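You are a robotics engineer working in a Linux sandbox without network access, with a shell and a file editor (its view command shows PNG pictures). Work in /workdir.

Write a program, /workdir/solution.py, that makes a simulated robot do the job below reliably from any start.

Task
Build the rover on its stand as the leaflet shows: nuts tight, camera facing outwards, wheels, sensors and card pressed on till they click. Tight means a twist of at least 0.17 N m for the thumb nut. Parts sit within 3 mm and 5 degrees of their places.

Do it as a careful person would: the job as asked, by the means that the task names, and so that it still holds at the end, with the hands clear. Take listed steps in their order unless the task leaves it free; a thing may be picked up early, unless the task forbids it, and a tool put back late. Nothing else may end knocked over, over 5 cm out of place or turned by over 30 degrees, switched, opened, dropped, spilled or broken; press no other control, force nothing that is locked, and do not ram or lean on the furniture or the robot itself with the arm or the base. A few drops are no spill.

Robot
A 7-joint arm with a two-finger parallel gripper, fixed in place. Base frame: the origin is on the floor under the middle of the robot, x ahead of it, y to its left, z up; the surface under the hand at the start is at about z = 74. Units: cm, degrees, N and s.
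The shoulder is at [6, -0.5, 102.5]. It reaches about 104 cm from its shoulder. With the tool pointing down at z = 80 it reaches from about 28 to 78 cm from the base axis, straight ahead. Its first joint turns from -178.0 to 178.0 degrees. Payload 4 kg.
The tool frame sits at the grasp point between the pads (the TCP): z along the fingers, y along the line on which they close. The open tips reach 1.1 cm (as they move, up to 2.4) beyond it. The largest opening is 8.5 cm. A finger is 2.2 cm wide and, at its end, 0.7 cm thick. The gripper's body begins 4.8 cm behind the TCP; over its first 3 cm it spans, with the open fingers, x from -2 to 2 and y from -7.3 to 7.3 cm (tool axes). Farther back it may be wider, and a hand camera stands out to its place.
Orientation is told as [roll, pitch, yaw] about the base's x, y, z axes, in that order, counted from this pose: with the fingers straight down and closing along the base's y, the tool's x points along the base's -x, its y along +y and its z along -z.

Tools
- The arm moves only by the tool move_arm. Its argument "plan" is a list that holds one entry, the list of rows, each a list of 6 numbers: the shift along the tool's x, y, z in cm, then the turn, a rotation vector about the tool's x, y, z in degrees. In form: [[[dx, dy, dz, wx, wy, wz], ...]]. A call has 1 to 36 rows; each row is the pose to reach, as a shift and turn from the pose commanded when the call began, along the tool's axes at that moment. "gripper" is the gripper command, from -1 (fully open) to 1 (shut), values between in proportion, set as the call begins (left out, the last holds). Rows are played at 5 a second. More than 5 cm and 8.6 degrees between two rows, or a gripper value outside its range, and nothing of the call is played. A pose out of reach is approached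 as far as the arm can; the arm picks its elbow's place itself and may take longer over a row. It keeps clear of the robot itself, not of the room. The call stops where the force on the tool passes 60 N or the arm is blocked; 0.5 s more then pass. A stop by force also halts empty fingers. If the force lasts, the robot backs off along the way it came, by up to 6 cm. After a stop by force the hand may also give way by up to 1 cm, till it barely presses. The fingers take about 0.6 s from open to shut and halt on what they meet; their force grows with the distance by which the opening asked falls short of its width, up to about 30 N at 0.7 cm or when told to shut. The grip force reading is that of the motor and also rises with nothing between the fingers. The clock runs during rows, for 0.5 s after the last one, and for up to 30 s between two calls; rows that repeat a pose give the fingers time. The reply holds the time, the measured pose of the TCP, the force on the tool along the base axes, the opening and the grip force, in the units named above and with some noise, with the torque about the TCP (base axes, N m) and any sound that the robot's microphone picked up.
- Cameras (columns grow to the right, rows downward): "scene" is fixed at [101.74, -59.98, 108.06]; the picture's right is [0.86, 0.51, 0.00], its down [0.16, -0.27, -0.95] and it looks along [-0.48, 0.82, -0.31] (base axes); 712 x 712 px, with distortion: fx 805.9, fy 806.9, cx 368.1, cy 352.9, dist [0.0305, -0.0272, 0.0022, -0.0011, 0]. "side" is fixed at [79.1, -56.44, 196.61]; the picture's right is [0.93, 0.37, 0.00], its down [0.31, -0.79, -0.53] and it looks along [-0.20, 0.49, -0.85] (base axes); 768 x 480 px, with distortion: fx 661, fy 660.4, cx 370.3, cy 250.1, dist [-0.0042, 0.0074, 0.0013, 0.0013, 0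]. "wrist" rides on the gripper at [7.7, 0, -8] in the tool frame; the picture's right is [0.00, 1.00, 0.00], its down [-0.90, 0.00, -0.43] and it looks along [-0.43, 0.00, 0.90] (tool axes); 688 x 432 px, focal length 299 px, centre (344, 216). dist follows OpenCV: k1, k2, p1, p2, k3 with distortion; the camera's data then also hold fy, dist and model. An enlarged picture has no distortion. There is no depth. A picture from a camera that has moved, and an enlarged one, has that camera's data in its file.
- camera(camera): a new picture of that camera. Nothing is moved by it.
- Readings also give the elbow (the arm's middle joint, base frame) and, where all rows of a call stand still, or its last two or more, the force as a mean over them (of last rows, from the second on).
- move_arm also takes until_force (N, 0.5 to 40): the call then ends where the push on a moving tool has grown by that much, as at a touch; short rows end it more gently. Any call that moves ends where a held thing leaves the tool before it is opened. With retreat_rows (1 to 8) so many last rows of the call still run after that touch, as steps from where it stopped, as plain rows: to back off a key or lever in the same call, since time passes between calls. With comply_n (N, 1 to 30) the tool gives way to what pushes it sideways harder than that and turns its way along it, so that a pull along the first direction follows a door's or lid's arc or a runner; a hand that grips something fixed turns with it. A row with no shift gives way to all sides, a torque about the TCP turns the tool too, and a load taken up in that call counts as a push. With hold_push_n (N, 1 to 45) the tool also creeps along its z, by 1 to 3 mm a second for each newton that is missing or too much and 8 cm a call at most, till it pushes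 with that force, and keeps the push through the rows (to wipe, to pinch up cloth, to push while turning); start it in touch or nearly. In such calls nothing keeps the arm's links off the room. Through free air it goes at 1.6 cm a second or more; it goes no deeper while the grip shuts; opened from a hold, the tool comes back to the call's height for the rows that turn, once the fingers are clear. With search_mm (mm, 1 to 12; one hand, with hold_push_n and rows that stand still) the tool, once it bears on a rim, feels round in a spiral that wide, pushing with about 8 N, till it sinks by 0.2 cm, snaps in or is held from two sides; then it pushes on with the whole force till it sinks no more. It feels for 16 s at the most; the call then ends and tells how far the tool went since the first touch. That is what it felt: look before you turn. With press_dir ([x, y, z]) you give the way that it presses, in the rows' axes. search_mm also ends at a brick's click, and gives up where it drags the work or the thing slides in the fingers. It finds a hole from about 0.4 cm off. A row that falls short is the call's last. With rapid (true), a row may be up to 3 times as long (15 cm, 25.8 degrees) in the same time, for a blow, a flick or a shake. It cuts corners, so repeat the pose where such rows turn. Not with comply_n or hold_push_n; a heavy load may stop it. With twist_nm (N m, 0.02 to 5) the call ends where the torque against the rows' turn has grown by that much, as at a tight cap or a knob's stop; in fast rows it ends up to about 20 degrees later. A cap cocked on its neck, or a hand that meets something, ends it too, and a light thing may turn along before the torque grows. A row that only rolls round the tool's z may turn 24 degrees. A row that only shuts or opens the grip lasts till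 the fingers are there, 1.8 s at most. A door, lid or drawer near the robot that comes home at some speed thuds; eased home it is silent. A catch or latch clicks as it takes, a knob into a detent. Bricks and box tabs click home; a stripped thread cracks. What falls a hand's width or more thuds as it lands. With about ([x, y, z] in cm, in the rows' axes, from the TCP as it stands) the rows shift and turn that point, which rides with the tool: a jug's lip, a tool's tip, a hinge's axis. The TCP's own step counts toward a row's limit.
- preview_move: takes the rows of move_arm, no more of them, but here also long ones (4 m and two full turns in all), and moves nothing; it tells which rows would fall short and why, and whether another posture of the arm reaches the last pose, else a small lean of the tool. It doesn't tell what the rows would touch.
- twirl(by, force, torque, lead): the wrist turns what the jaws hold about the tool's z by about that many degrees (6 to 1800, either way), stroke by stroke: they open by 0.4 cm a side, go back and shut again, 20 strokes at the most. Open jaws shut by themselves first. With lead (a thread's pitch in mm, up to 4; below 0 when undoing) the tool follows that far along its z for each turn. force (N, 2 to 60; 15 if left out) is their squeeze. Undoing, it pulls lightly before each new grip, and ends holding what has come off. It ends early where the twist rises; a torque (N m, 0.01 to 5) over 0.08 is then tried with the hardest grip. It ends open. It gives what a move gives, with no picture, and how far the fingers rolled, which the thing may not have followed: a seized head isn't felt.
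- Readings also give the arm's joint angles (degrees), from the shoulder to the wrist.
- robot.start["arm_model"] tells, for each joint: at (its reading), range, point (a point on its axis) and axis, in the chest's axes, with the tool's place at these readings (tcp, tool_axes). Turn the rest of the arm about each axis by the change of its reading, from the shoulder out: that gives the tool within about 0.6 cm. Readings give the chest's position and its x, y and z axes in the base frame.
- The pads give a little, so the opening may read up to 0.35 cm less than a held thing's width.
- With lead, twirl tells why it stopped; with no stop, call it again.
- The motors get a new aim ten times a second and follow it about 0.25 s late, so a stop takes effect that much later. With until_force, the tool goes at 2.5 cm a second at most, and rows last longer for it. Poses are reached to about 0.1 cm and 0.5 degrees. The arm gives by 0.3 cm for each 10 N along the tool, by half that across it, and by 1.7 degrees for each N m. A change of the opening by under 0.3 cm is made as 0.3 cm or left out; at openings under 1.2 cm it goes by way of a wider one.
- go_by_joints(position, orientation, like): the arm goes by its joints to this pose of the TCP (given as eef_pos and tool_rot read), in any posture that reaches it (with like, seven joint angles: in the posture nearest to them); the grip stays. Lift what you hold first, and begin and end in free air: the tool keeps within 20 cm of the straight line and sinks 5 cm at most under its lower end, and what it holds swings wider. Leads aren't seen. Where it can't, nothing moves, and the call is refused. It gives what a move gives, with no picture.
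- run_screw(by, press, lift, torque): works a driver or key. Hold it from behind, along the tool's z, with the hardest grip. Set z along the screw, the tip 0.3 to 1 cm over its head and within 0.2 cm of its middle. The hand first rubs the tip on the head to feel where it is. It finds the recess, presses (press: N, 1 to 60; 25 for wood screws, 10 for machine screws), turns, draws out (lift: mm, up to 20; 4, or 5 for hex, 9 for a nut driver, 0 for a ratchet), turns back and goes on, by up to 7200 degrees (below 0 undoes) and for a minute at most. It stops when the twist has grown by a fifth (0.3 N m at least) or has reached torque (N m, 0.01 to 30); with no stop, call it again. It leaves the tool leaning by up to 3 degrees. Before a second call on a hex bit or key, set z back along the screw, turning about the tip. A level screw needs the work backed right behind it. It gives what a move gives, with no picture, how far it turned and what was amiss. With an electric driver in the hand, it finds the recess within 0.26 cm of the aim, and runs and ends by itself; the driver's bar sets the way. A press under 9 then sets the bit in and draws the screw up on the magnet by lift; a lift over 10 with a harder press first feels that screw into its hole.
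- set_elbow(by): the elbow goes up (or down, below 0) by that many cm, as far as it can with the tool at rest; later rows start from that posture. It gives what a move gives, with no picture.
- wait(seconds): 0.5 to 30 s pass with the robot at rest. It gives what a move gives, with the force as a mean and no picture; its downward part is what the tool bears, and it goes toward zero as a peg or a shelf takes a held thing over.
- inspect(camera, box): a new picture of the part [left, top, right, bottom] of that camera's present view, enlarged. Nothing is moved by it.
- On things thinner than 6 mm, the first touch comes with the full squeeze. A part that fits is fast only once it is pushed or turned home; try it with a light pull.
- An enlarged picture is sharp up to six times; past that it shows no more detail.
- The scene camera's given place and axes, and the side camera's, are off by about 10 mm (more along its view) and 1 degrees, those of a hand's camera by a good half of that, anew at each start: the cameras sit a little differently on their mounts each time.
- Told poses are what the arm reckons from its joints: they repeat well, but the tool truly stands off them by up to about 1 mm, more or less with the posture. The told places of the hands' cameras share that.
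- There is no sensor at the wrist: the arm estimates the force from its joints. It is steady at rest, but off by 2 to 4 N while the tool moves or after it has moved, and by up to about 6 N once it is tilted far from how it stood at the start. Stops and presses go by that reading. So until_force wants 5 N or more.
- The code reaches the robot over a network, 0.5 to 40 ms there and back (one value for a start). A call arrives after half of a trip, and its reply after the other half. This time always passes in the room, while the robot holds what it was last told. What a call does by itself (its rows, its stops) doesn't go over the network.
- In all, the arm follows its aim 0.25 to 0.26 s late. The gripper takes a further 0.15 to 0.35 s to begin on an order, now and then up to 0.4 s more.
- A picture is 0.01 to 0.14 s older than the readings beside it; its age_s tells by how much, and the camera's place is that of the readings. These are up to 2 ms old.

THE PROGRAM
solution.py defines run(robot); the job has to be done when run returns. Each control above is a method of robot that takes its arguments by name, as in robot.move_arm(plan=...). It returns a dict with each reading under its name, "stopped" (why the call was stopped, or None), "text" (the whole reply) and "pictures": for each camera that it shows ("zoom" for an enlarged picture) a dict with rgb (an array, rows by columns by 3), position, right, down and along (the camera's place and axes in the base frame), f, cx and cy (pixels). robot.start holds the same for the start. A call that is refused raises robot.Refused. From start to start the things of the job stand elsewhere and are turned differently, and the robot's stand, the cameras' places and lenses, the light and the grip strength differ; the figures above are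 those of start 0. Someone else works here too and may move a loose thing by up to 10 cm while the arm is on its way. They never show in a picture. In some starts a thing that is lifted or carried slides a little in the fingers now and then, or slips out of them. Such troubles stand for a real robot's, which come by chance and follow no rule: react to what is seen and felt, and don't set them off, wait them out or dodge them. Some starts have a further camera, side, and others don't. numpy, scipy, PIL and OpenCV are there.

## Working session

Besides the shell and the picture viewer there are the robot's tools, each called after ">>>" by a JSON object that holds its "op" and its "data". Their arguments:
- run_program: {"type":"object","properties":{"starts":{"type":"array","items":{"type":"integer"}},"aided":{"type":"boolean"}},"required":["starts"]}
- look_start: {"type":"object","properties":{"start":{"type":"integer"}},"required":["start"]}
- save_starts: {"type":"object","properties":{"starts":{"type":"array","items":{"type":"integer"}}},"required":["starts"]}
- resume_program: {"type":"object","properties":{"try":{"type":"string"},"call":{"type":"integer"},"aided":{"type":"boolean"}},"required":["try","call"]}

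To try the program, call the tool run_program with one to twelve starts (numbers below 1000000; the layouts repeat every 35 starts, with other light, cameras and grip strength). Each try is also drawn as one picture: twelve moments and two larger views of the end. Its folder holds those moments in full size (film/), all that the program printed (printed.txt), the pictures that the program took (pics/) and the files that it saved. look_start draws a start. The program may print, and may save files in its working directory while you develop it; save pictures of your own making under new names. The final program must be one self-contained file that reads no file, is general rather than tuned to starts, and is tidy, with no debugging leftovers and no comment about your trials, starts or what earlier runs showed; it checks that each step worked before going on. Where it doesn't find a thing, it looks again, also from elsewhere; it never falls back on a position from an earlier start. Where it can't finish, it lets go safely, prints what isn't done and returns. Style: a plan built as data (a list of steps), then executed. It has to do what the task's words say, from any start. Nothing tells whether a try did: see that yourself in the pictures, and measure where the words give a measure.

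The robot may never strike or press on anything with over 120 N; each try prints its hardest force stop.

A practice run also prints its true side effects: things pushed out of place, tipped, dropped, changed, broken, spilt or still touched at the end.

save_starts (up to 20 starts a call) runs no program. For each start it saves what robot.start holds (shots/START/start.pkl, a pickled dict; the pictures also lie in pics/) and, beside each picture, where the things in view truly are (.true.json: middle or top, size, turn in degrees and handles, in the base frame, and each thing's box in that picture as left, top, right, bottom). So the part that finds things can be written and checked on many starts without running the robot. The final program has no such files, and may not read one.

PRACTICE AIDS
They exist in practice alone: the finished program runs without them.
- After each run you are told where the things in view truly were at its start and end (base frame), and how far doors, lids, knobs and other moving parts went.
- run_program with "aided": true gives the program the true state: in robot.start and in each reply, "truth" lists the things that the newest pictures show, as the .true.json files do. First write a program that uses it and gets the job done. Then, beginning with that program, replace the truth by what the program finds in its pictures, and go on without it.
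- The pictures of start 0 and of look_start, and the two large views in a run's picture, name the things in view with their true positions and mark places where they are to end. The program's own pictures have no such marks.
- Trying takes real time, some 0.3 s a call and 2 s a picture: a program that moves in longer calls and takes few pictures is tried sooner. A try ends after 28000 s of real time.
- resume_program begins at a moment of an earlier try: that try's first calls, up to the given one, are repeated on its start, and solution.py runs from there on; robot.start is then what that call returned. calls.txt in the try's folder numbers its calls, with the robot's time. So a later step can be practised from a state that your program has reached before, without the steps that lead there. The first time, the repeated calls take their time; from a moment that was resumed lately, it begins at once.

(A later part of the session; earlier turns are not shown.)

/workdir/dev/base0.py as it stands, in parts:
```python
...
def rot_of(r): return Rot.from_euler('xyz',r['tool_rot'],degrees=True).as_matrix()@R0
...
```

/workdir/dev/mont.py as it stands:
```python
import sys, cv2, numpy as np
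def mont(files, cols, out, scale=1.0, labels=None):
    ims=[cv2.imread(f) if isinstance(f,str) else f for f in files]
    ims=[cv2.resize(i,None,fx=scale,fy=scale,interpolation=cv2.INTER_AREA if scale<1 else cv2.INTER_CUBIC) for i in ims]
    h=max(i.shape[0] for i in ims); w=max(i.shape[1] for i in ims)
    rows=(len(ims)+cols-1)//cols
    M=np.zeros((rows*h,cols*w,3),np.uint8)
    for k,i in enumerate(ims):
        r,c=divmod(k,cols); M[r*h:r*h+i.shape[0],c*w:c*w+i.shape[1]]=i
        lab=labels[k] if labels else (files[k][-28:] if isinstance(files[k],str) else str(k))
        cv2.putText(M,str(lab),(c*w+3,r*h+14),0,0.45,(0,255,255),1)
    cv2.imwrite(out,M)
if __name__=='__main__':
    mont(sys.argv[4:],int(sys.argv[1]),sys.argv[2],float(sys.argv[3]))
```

>>> {"op": "run_program", "data": {"starts": [0], "aided": true}}

```text
start 0: the program ran to its end; ended at 343 s after 214 calls; force stops 0; side effects: none; picture: runs/006_start0/film.png
truly, at the start (base frame, cm): rover chassis middle [31.7, 33.5, 77.2], turned -69.0 degrees; gear motor middle [44.4, 9.6, 75.1], turned -52.0 degrees; gear motor middle [65.1, -4.5, 75.1], turned -32.0 degrees; gear motor middle [51.0, 3.1, 75.1], turned -41.0 degrees; gear motor middle [65.9, 9.4, 75.1], turned -65.0 degrees; battery pack middle [14.5, 30.8, 75.1], turned 135.0 degrees; motor clamp middle [56.1, 37.2, 74.6], turned -163.0 degrees; deck spacer middle [60.4, 5.3, 74.9], turned -71.0 degrees; motor clamp middle [44.0, 45.9, 74.6], turned 19.0 degrees; deck spacer middle [71.3, -21.7, 74.9], turned -93.0 degrees; rover deck middle [22.9, 55.8, 74.8], turned 170.0 degrees; rover wheel middle [60.3, 17.8, 74.9], turned -136.0 degrees; rover wheel middle [72.1, -0.6, 74.9], turned -45.0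 degrees; rover wheel middle [87.1, 1.8, 74.9], turned -168.0 degrees; rover wheel middle [83.9, -10.7, 74.9], turned 77.0 degrees; thumb nut middle [38.4, 21.7, 74.6], turned 150.0 degrees
truly, at the end (base frame, cm): rover chassis middle [31.7, 33.5, 77.2], turned -69.0 degrees; gear motor middle [44.4, 9.6, 75.1], turned -52.0 degrees; gear motor middle [65.1, -4.5, 75.1], turned -32.0 degrees; gear motor middle [51.0, 3.1, 75.1], turned -41.0 degrees; gear motor middle [65.9, 9.4, 75.1], turned -65.0 degrees; battery pack middle [14.5, 30.8, 75.1], turned 135.0 degrees; motor clamp middle [56.1, 37.2, 74.6], turned -163.0 degrees; deck spacer middle [60.4, 5.3, 74.9], turned -71.0 degrees; motor clamp middle [44.0, 45.9, 74.6], turned 19.0 degrees; deck spacer middle [71.3, -21.7, 74.9], turned -93.0 degrees; rover deck middle [22.9, 55.8, 74.8], turned 170.0 degrees; rover wheel middle [60.3, 17.8, 74.9], turned -136.0 degrees; rover wheel middle [72.1, -0.6, 74.9], turned -45.0 degrees; rover wheel middle [87.1, 1.8, 74.9], turned -168.0 degrees; rover wheel middle [83.9, -10.7, 74.9], turned 77.0 degrees; thumb nut middle [38.4, 21.7, 74.6], turned 150.0 degrees
, -32.4, 47.5, -136.7] 8.51
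SHORT clock: 221.5
eef_pos: [78.09, 9.0, 84.42]
tool_rot: [5.1, -1.5, -150.4]
contact_force: [1.7, 0.0, -1.9]
ft_torque: [0.04, 0.18, -0.07]
grip_width: 8.51
finger_force: 0.0
joint angles: [9.3, 79.2, -1.0, 1.9, 6.4, 98.4, 21.2]
elbow: [46.9, 6.1, 110.29]
out of reach, approached as far as the arm can: row 9 (row 9: joint 4 at its end (1 is at the shoulder); short by 0.4 cm and 8.0 degrees)
joints allow a turn about the tool's z of: [190.0, -150.0]
chest position: [-0.01, 0.01, 102.47]
chest axes: [[1.0, 0.0, 0.0], [0.0, 1.0, 0.0], [0.0, 0.0, 1.0]]
lidar [ 0.   -0.04 -0.03] [9.3, 79.1, -1.0, 2.1, 6.4, 98.3, 21.1] 8.51
lidar [-0.03 -0.05 -0.04] [5.6, 51.3, -1.9, 111.7, -1.2, -37.9, 2.2] 8.51
rest [-0.03 -0.09  0.03] [5.5, 44.7, 0.9, 93.4, -2.9, 16.6, 2.9] 8.51
rest [-0.04 -0.06 -0.06] [6.3, 63.5, 20.3, 44.6, -29.0, 76.8, -73.6] 8.51
rest [ 0.03  0.01 -0.04] [17.3, 50.5, 30.6, 82.7, -50.3, 42.5, -119.5] 8.51
rest [ 0.   -0.06 -0.04] [8.9, 67.5, -4.0, 34.3, 12.8, 82.7, 62.4] 8.51
rest [ 0.01 -0.05 -0.02] [-6.6, 51.0, -15.9, 123.4, -7.6, -48.9, 15.7] 8.51
hand [-0.02 -0.02 -0.01] [-0.8, 48.0, 19.3, 61.5, -14.8, 72.6, -36.5] 8.51
hand [-0.02 -0.02 -0.01] [-0.8, 48.0, 19.3, 61.5, -14.8, 72.6, -36.5] 5.52
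hand [-0.02 -0.02 -0.01] [-0.8, 48.0, 19.3, 61.5, -14.8, 72.6, -36.5] 2.52
hand [-0.02 -0.02 -0.01] [-0.8, 48.0, 19.3, 61.5, -14.8, 72.6, -36.5] 0.0
hand [-0.02  0.02 -0.03] [-10.5, 47.8, -2.0, 60.4, 1.5, 72.1, 43.7] 0.0
hand [-0.02  0.02 -0.03] [-10.5, 47.8, -2.0, 60.4, 1.5, 72.1, 43.7] 8.51
hand [-0.02 -0.03 -0.02] [-19.6, 49.6, -22.8, 60.5, 18.0, 72.9, 123.9] 8.51
fingers [0.03 0.   0.04] [32.9, 26.4, -50.5, 103.4, 27.7, 51.9, -24.5] 8.51
fingers [0.03 0.   0.04] [32.9, 26.4, -50.5, 103.4, 27.7, 51.9, -24.5] 7.25
fingers [0.03 0.   0.04] [32.9, 26.4, -50.5, 103.4, 27.7, 51.9, -24.5] 5.91
fingers [0.03 0.   0.04] [32.9, 26.4, -50.5, 103.4, 27.7, 51.9, -24.5] 4.73
fingers [ 0.03 -0.01  0.04] [32.9, 26.4, -50.5, 103.4, 27.7, 51.9, -24.5] 3.44
fingers [0.03 0.   0.04] [32.9, 26.4, -50.5, 103.4, 27.7, 51.9, -24.5] 2.13
fingers [0.03 0.   0.04] [32.9, 26.4, -50.5, 103.4, 27.7, 51.9, -24.5] 0.87
fingers [0.03 0.   0.04] [32.9, 26.4, -50.5, 103.4, 27.7, 51.9, -24.5] 0.0
top [ 0.02 -0.02 -0.02] [29.3, -6.7, -0.9, 93.3, -0.1, 68.5, -0.2] 0.0
top [0.02 0.   0.01] [30.6, 0.4, -3.0, 98.2, -1.6, 36.4, 2.5] 0.0
top [0.03 0.   0.02] [10.0, 13.0, 13.9, 72.6, -4.7, 69.8, 3.4] 0.0
top [0.03 0.   0.  ] [55.0, 16.1, -15.6, 68.9, 8.8, 70.9, -10.2] 0.0
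```

```bash
cd /workdir; python3 -c "
import sys,pickle; sys.path.insert(0,'dev')
from mont import *
L=pickle.load(open('runs/006_start0/log.pkl','rb'))
def g(ns): return [(i,l) for i,l in enumerate(L) if l[0] in ns]
for out,ns in (('m',['battery','clamp','nut','motor','spacer']),('m2',['wheel','card','camera','lidar','rest'])):
  s=g(ns); mont([l[1]['rgb'][:,100:-100,::-1].copy() for i,l in s],5,f'/tmp/{out}.png',.8,labels=[i for i,l in s])
s=g(['hand']); mont([l[1]['rgb'][:,100:-100,::-1].copy() for i,l in s],4,f'/tmp/m3.png',.9,labels=[i for i,l in s])
"
```

```text
(no output)
```

View /tmp/m.png

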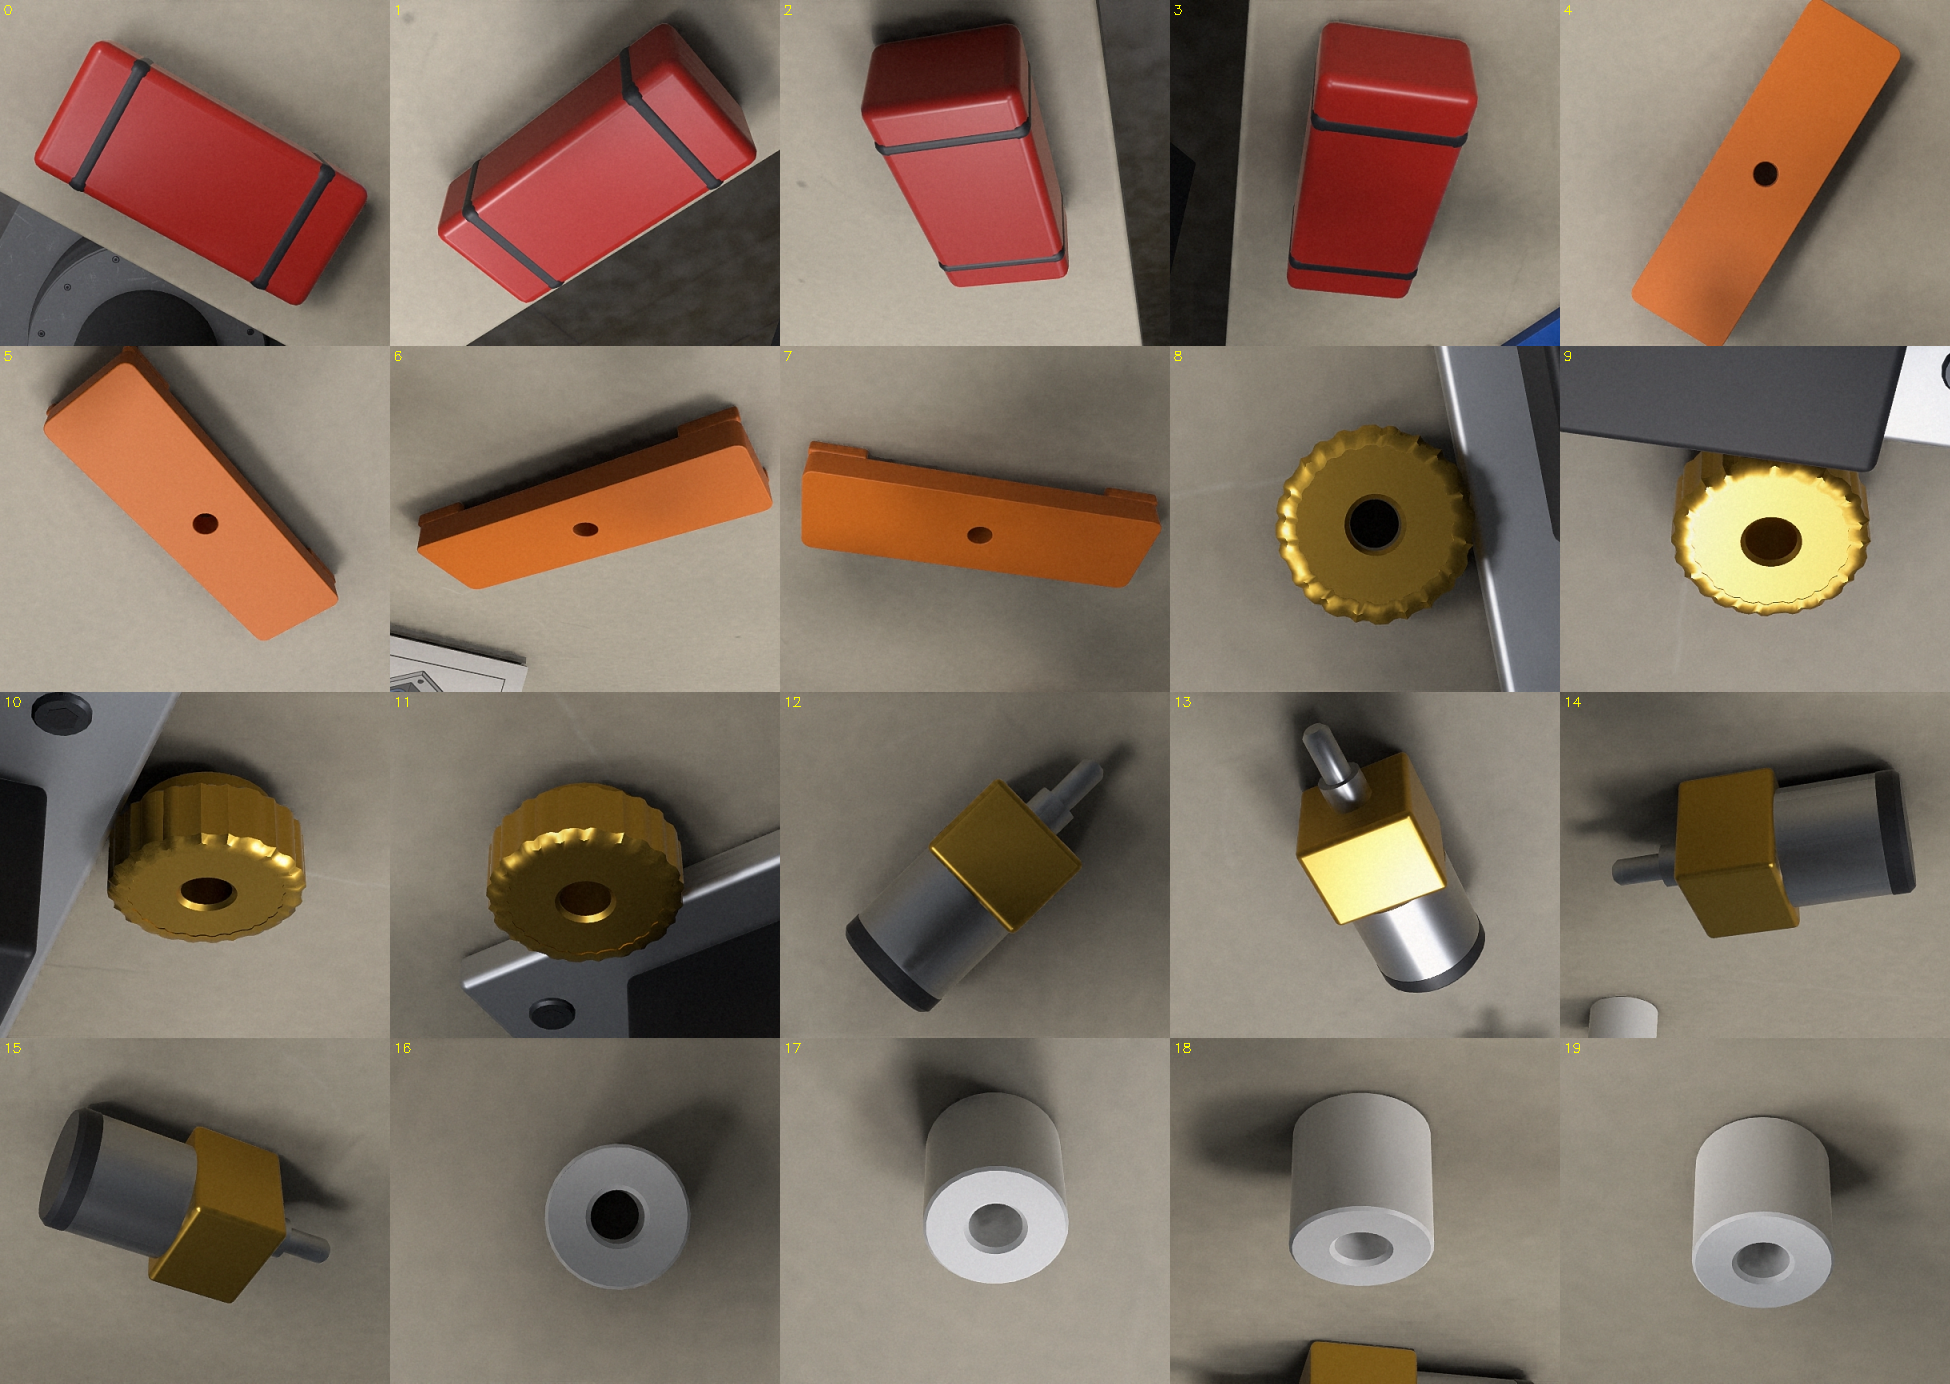

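View /tmp/m2.png

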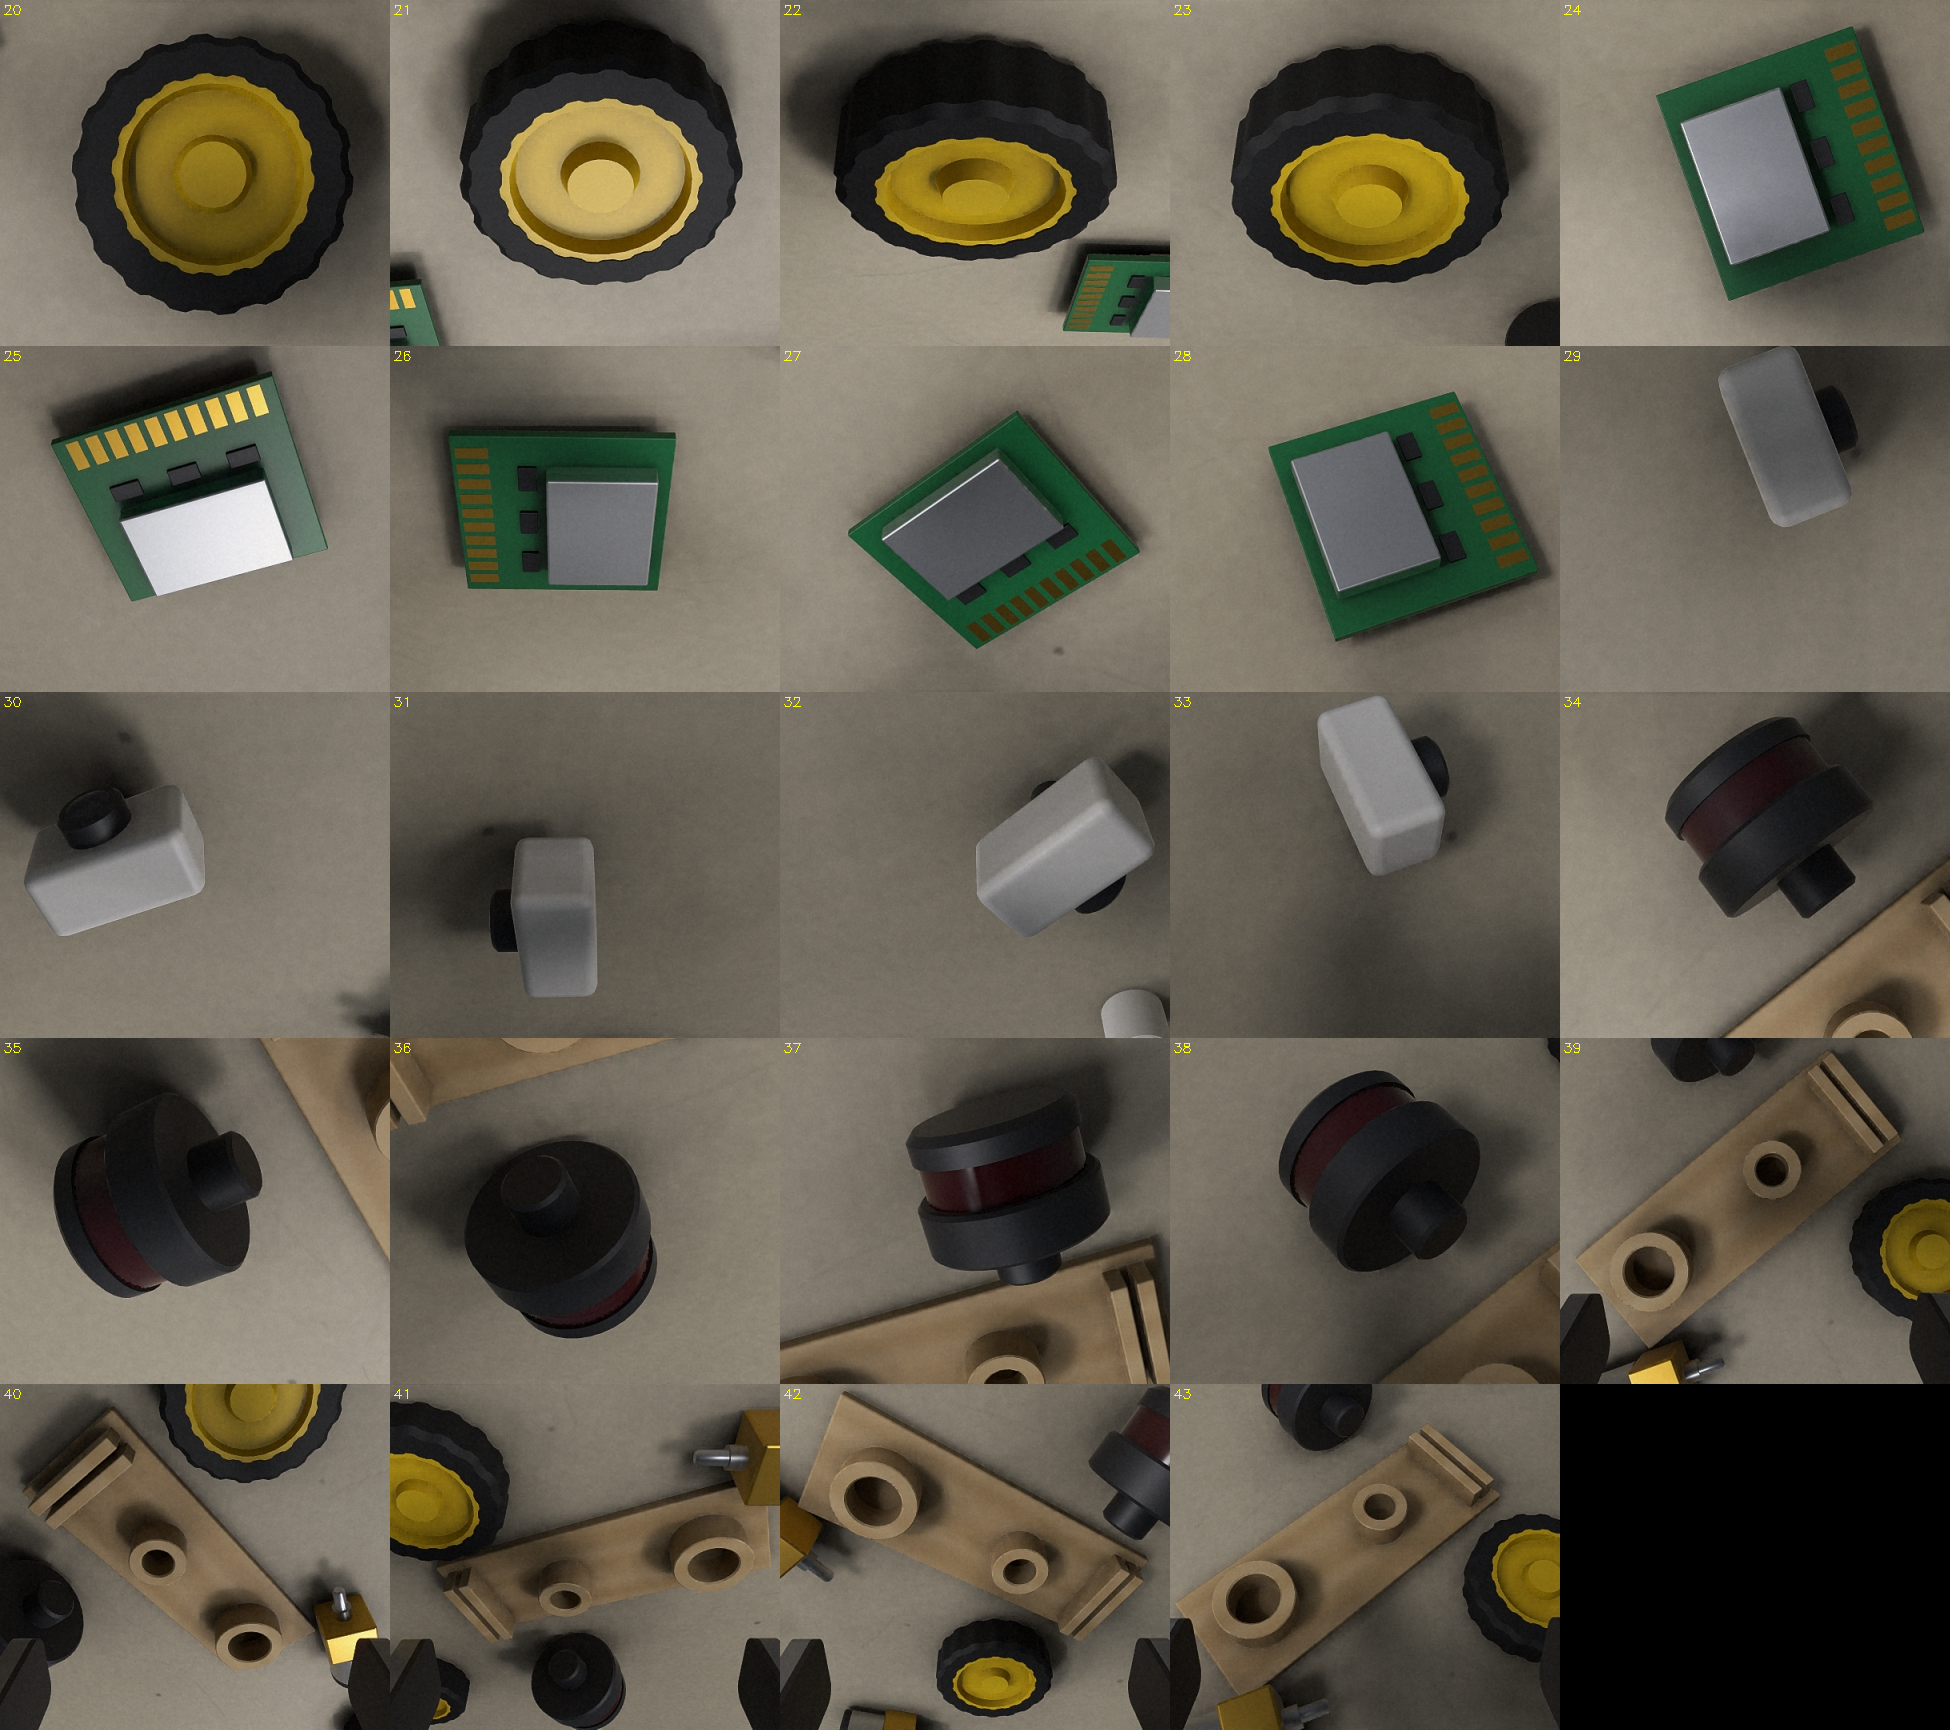

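View /tmp/m3.png

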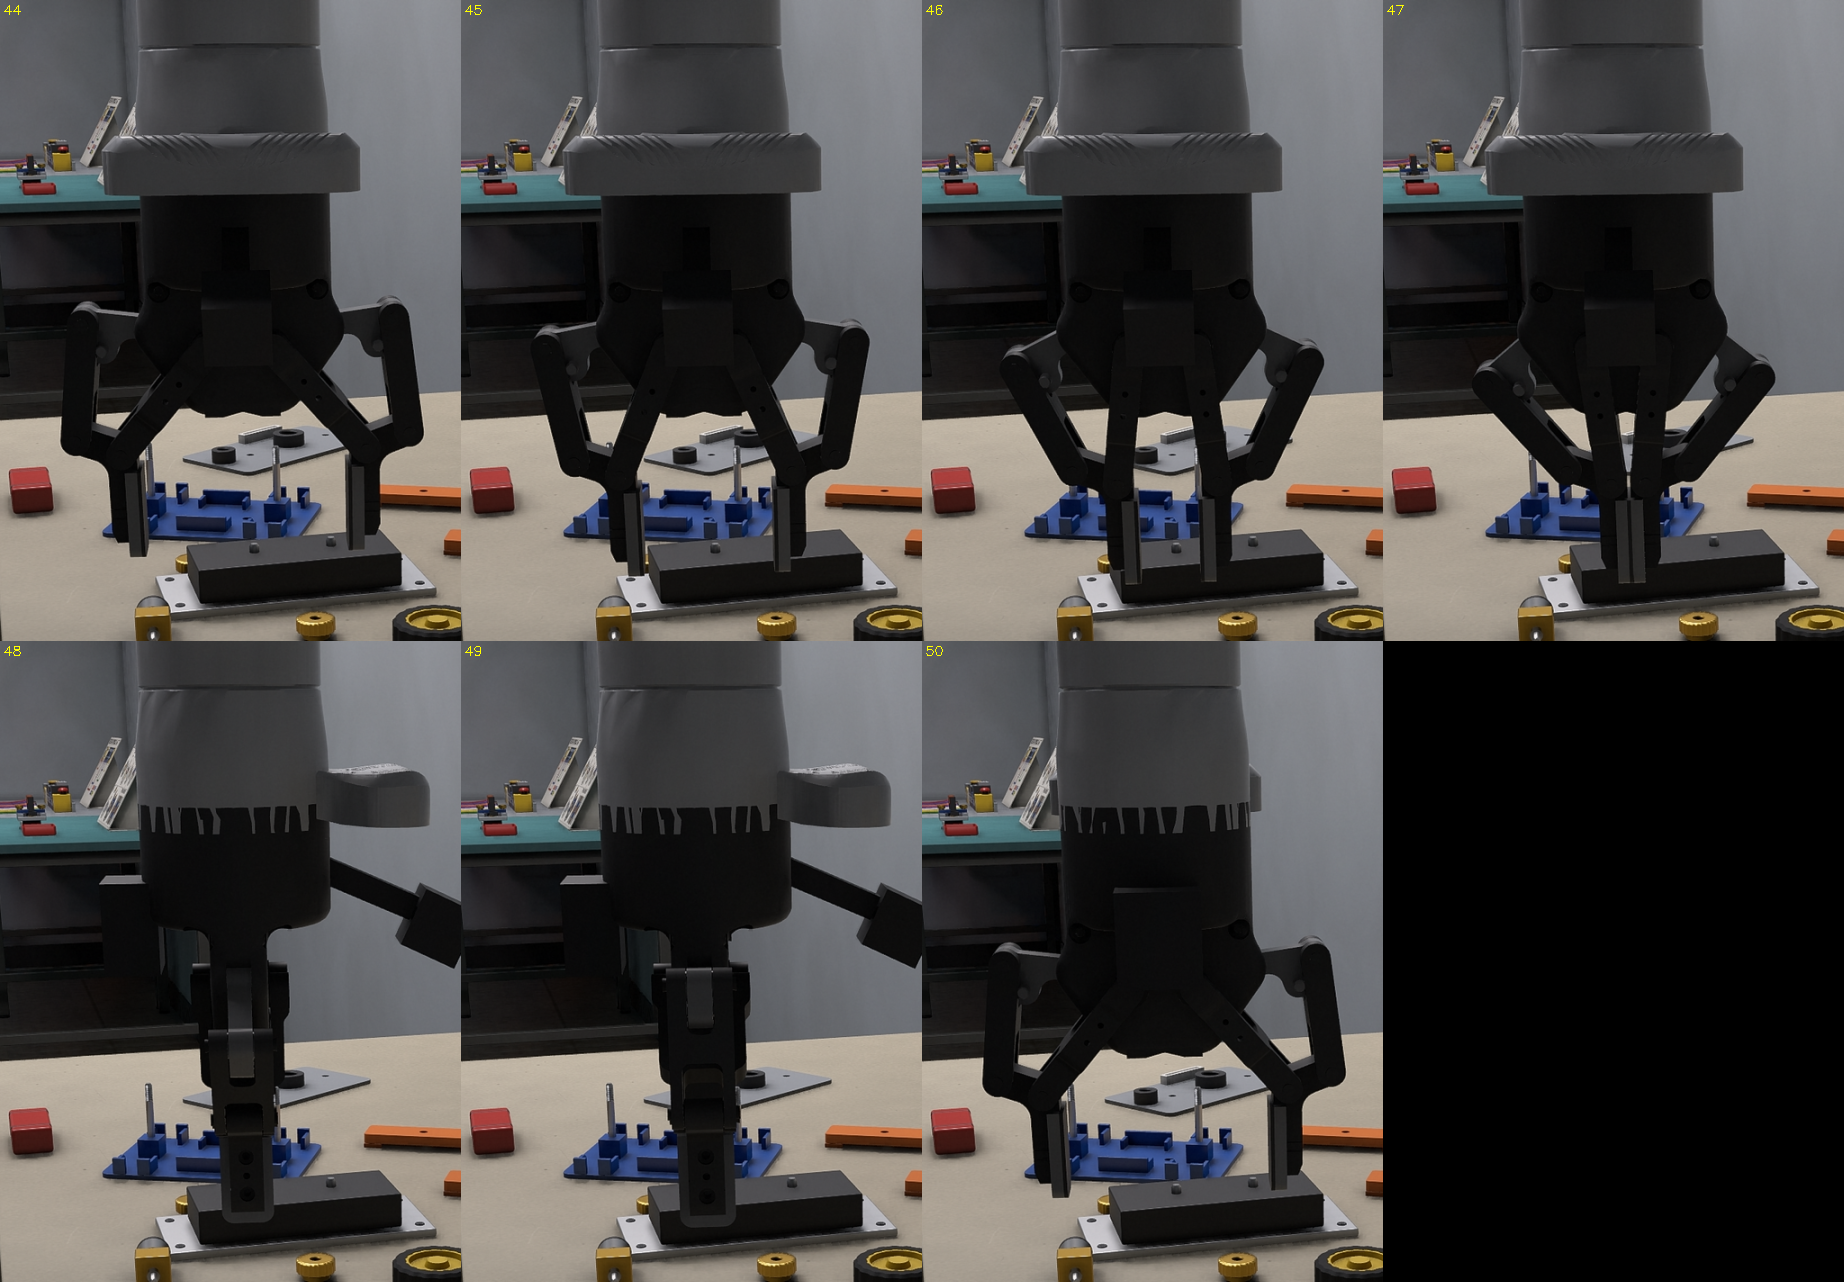

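```bash
cd /workdir; python3 -c "
import sys,pickle; sys.path.insert(0,'dev')
from base0 import *
from mont import *
L=pickle.load(open('runs/006_start0/log.pkl','rb'))
A=[];b=[];rs=[]
for n,c,r in L:
    if n=='hand': continue
    R=rot_of(r); A.append(np.c_[R,np.eye(3)]); b.append(c['position']-r['eef_pos'])
    rs.append(R.T@np.c_[c['right'],c['down'],c['along']])
A=np.vstack(A); b=np.concatenate(b); x=np.linalg.lstsq(A,b)[0]; print(x,(A@x-b).reshape(-1,3).std(0))
m=Rot.from_matrix(rs).mean(); print(m.as_matrix(), (Rot.from_matrix(rs)*m.inv()).as_rotvec(degrees=True).std(0))
ims=[]
for s in range(35):
    d=pickle.load(open(f'shots/{s}/start.pkl','rb'))
    best=None
    for cam in ('scene','side'):
        c=d['pictures'][cam]; P=np.array([68,8,75.])
        v=np.array([c['right'],c['down'],c['along']])@(P-c['position']); k=c['f']/v[2]
        if best is None or k>best[0]: best=(k,c,c['cx']+k*v[0],c['cy']+k*v[1])
    k,c,u,v=best; z=400/(k*52)
    ims.append(cv2.warpAffine(c['rgb'][...,::-1],np.array([[z,0,200-z*u],[0,z,105-z*v]]),(400,240),flags=cv2.INTER_CUBIC))
mont(ims,5,'/tmp/m.png')
"
```

```text
[ 7.69148783e+00  1.77551097e-04 -7.99825986e+00  5.91816951e-02
  1.11252595e-01  2.06730212e-02] [0.01270951 0.01331515 0.01591959]
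[[-7.59725201e-04 -9.02835538e-01 -4.29985365e-01]
 [ 9.99999684e-01 -5.85905371e-04 -5.36643311e-04]
 [ 2.32569917e-04 -4.29985637e-01  9.02835698e-01]] [0.0396462  0.04901789 0.02636327]
```

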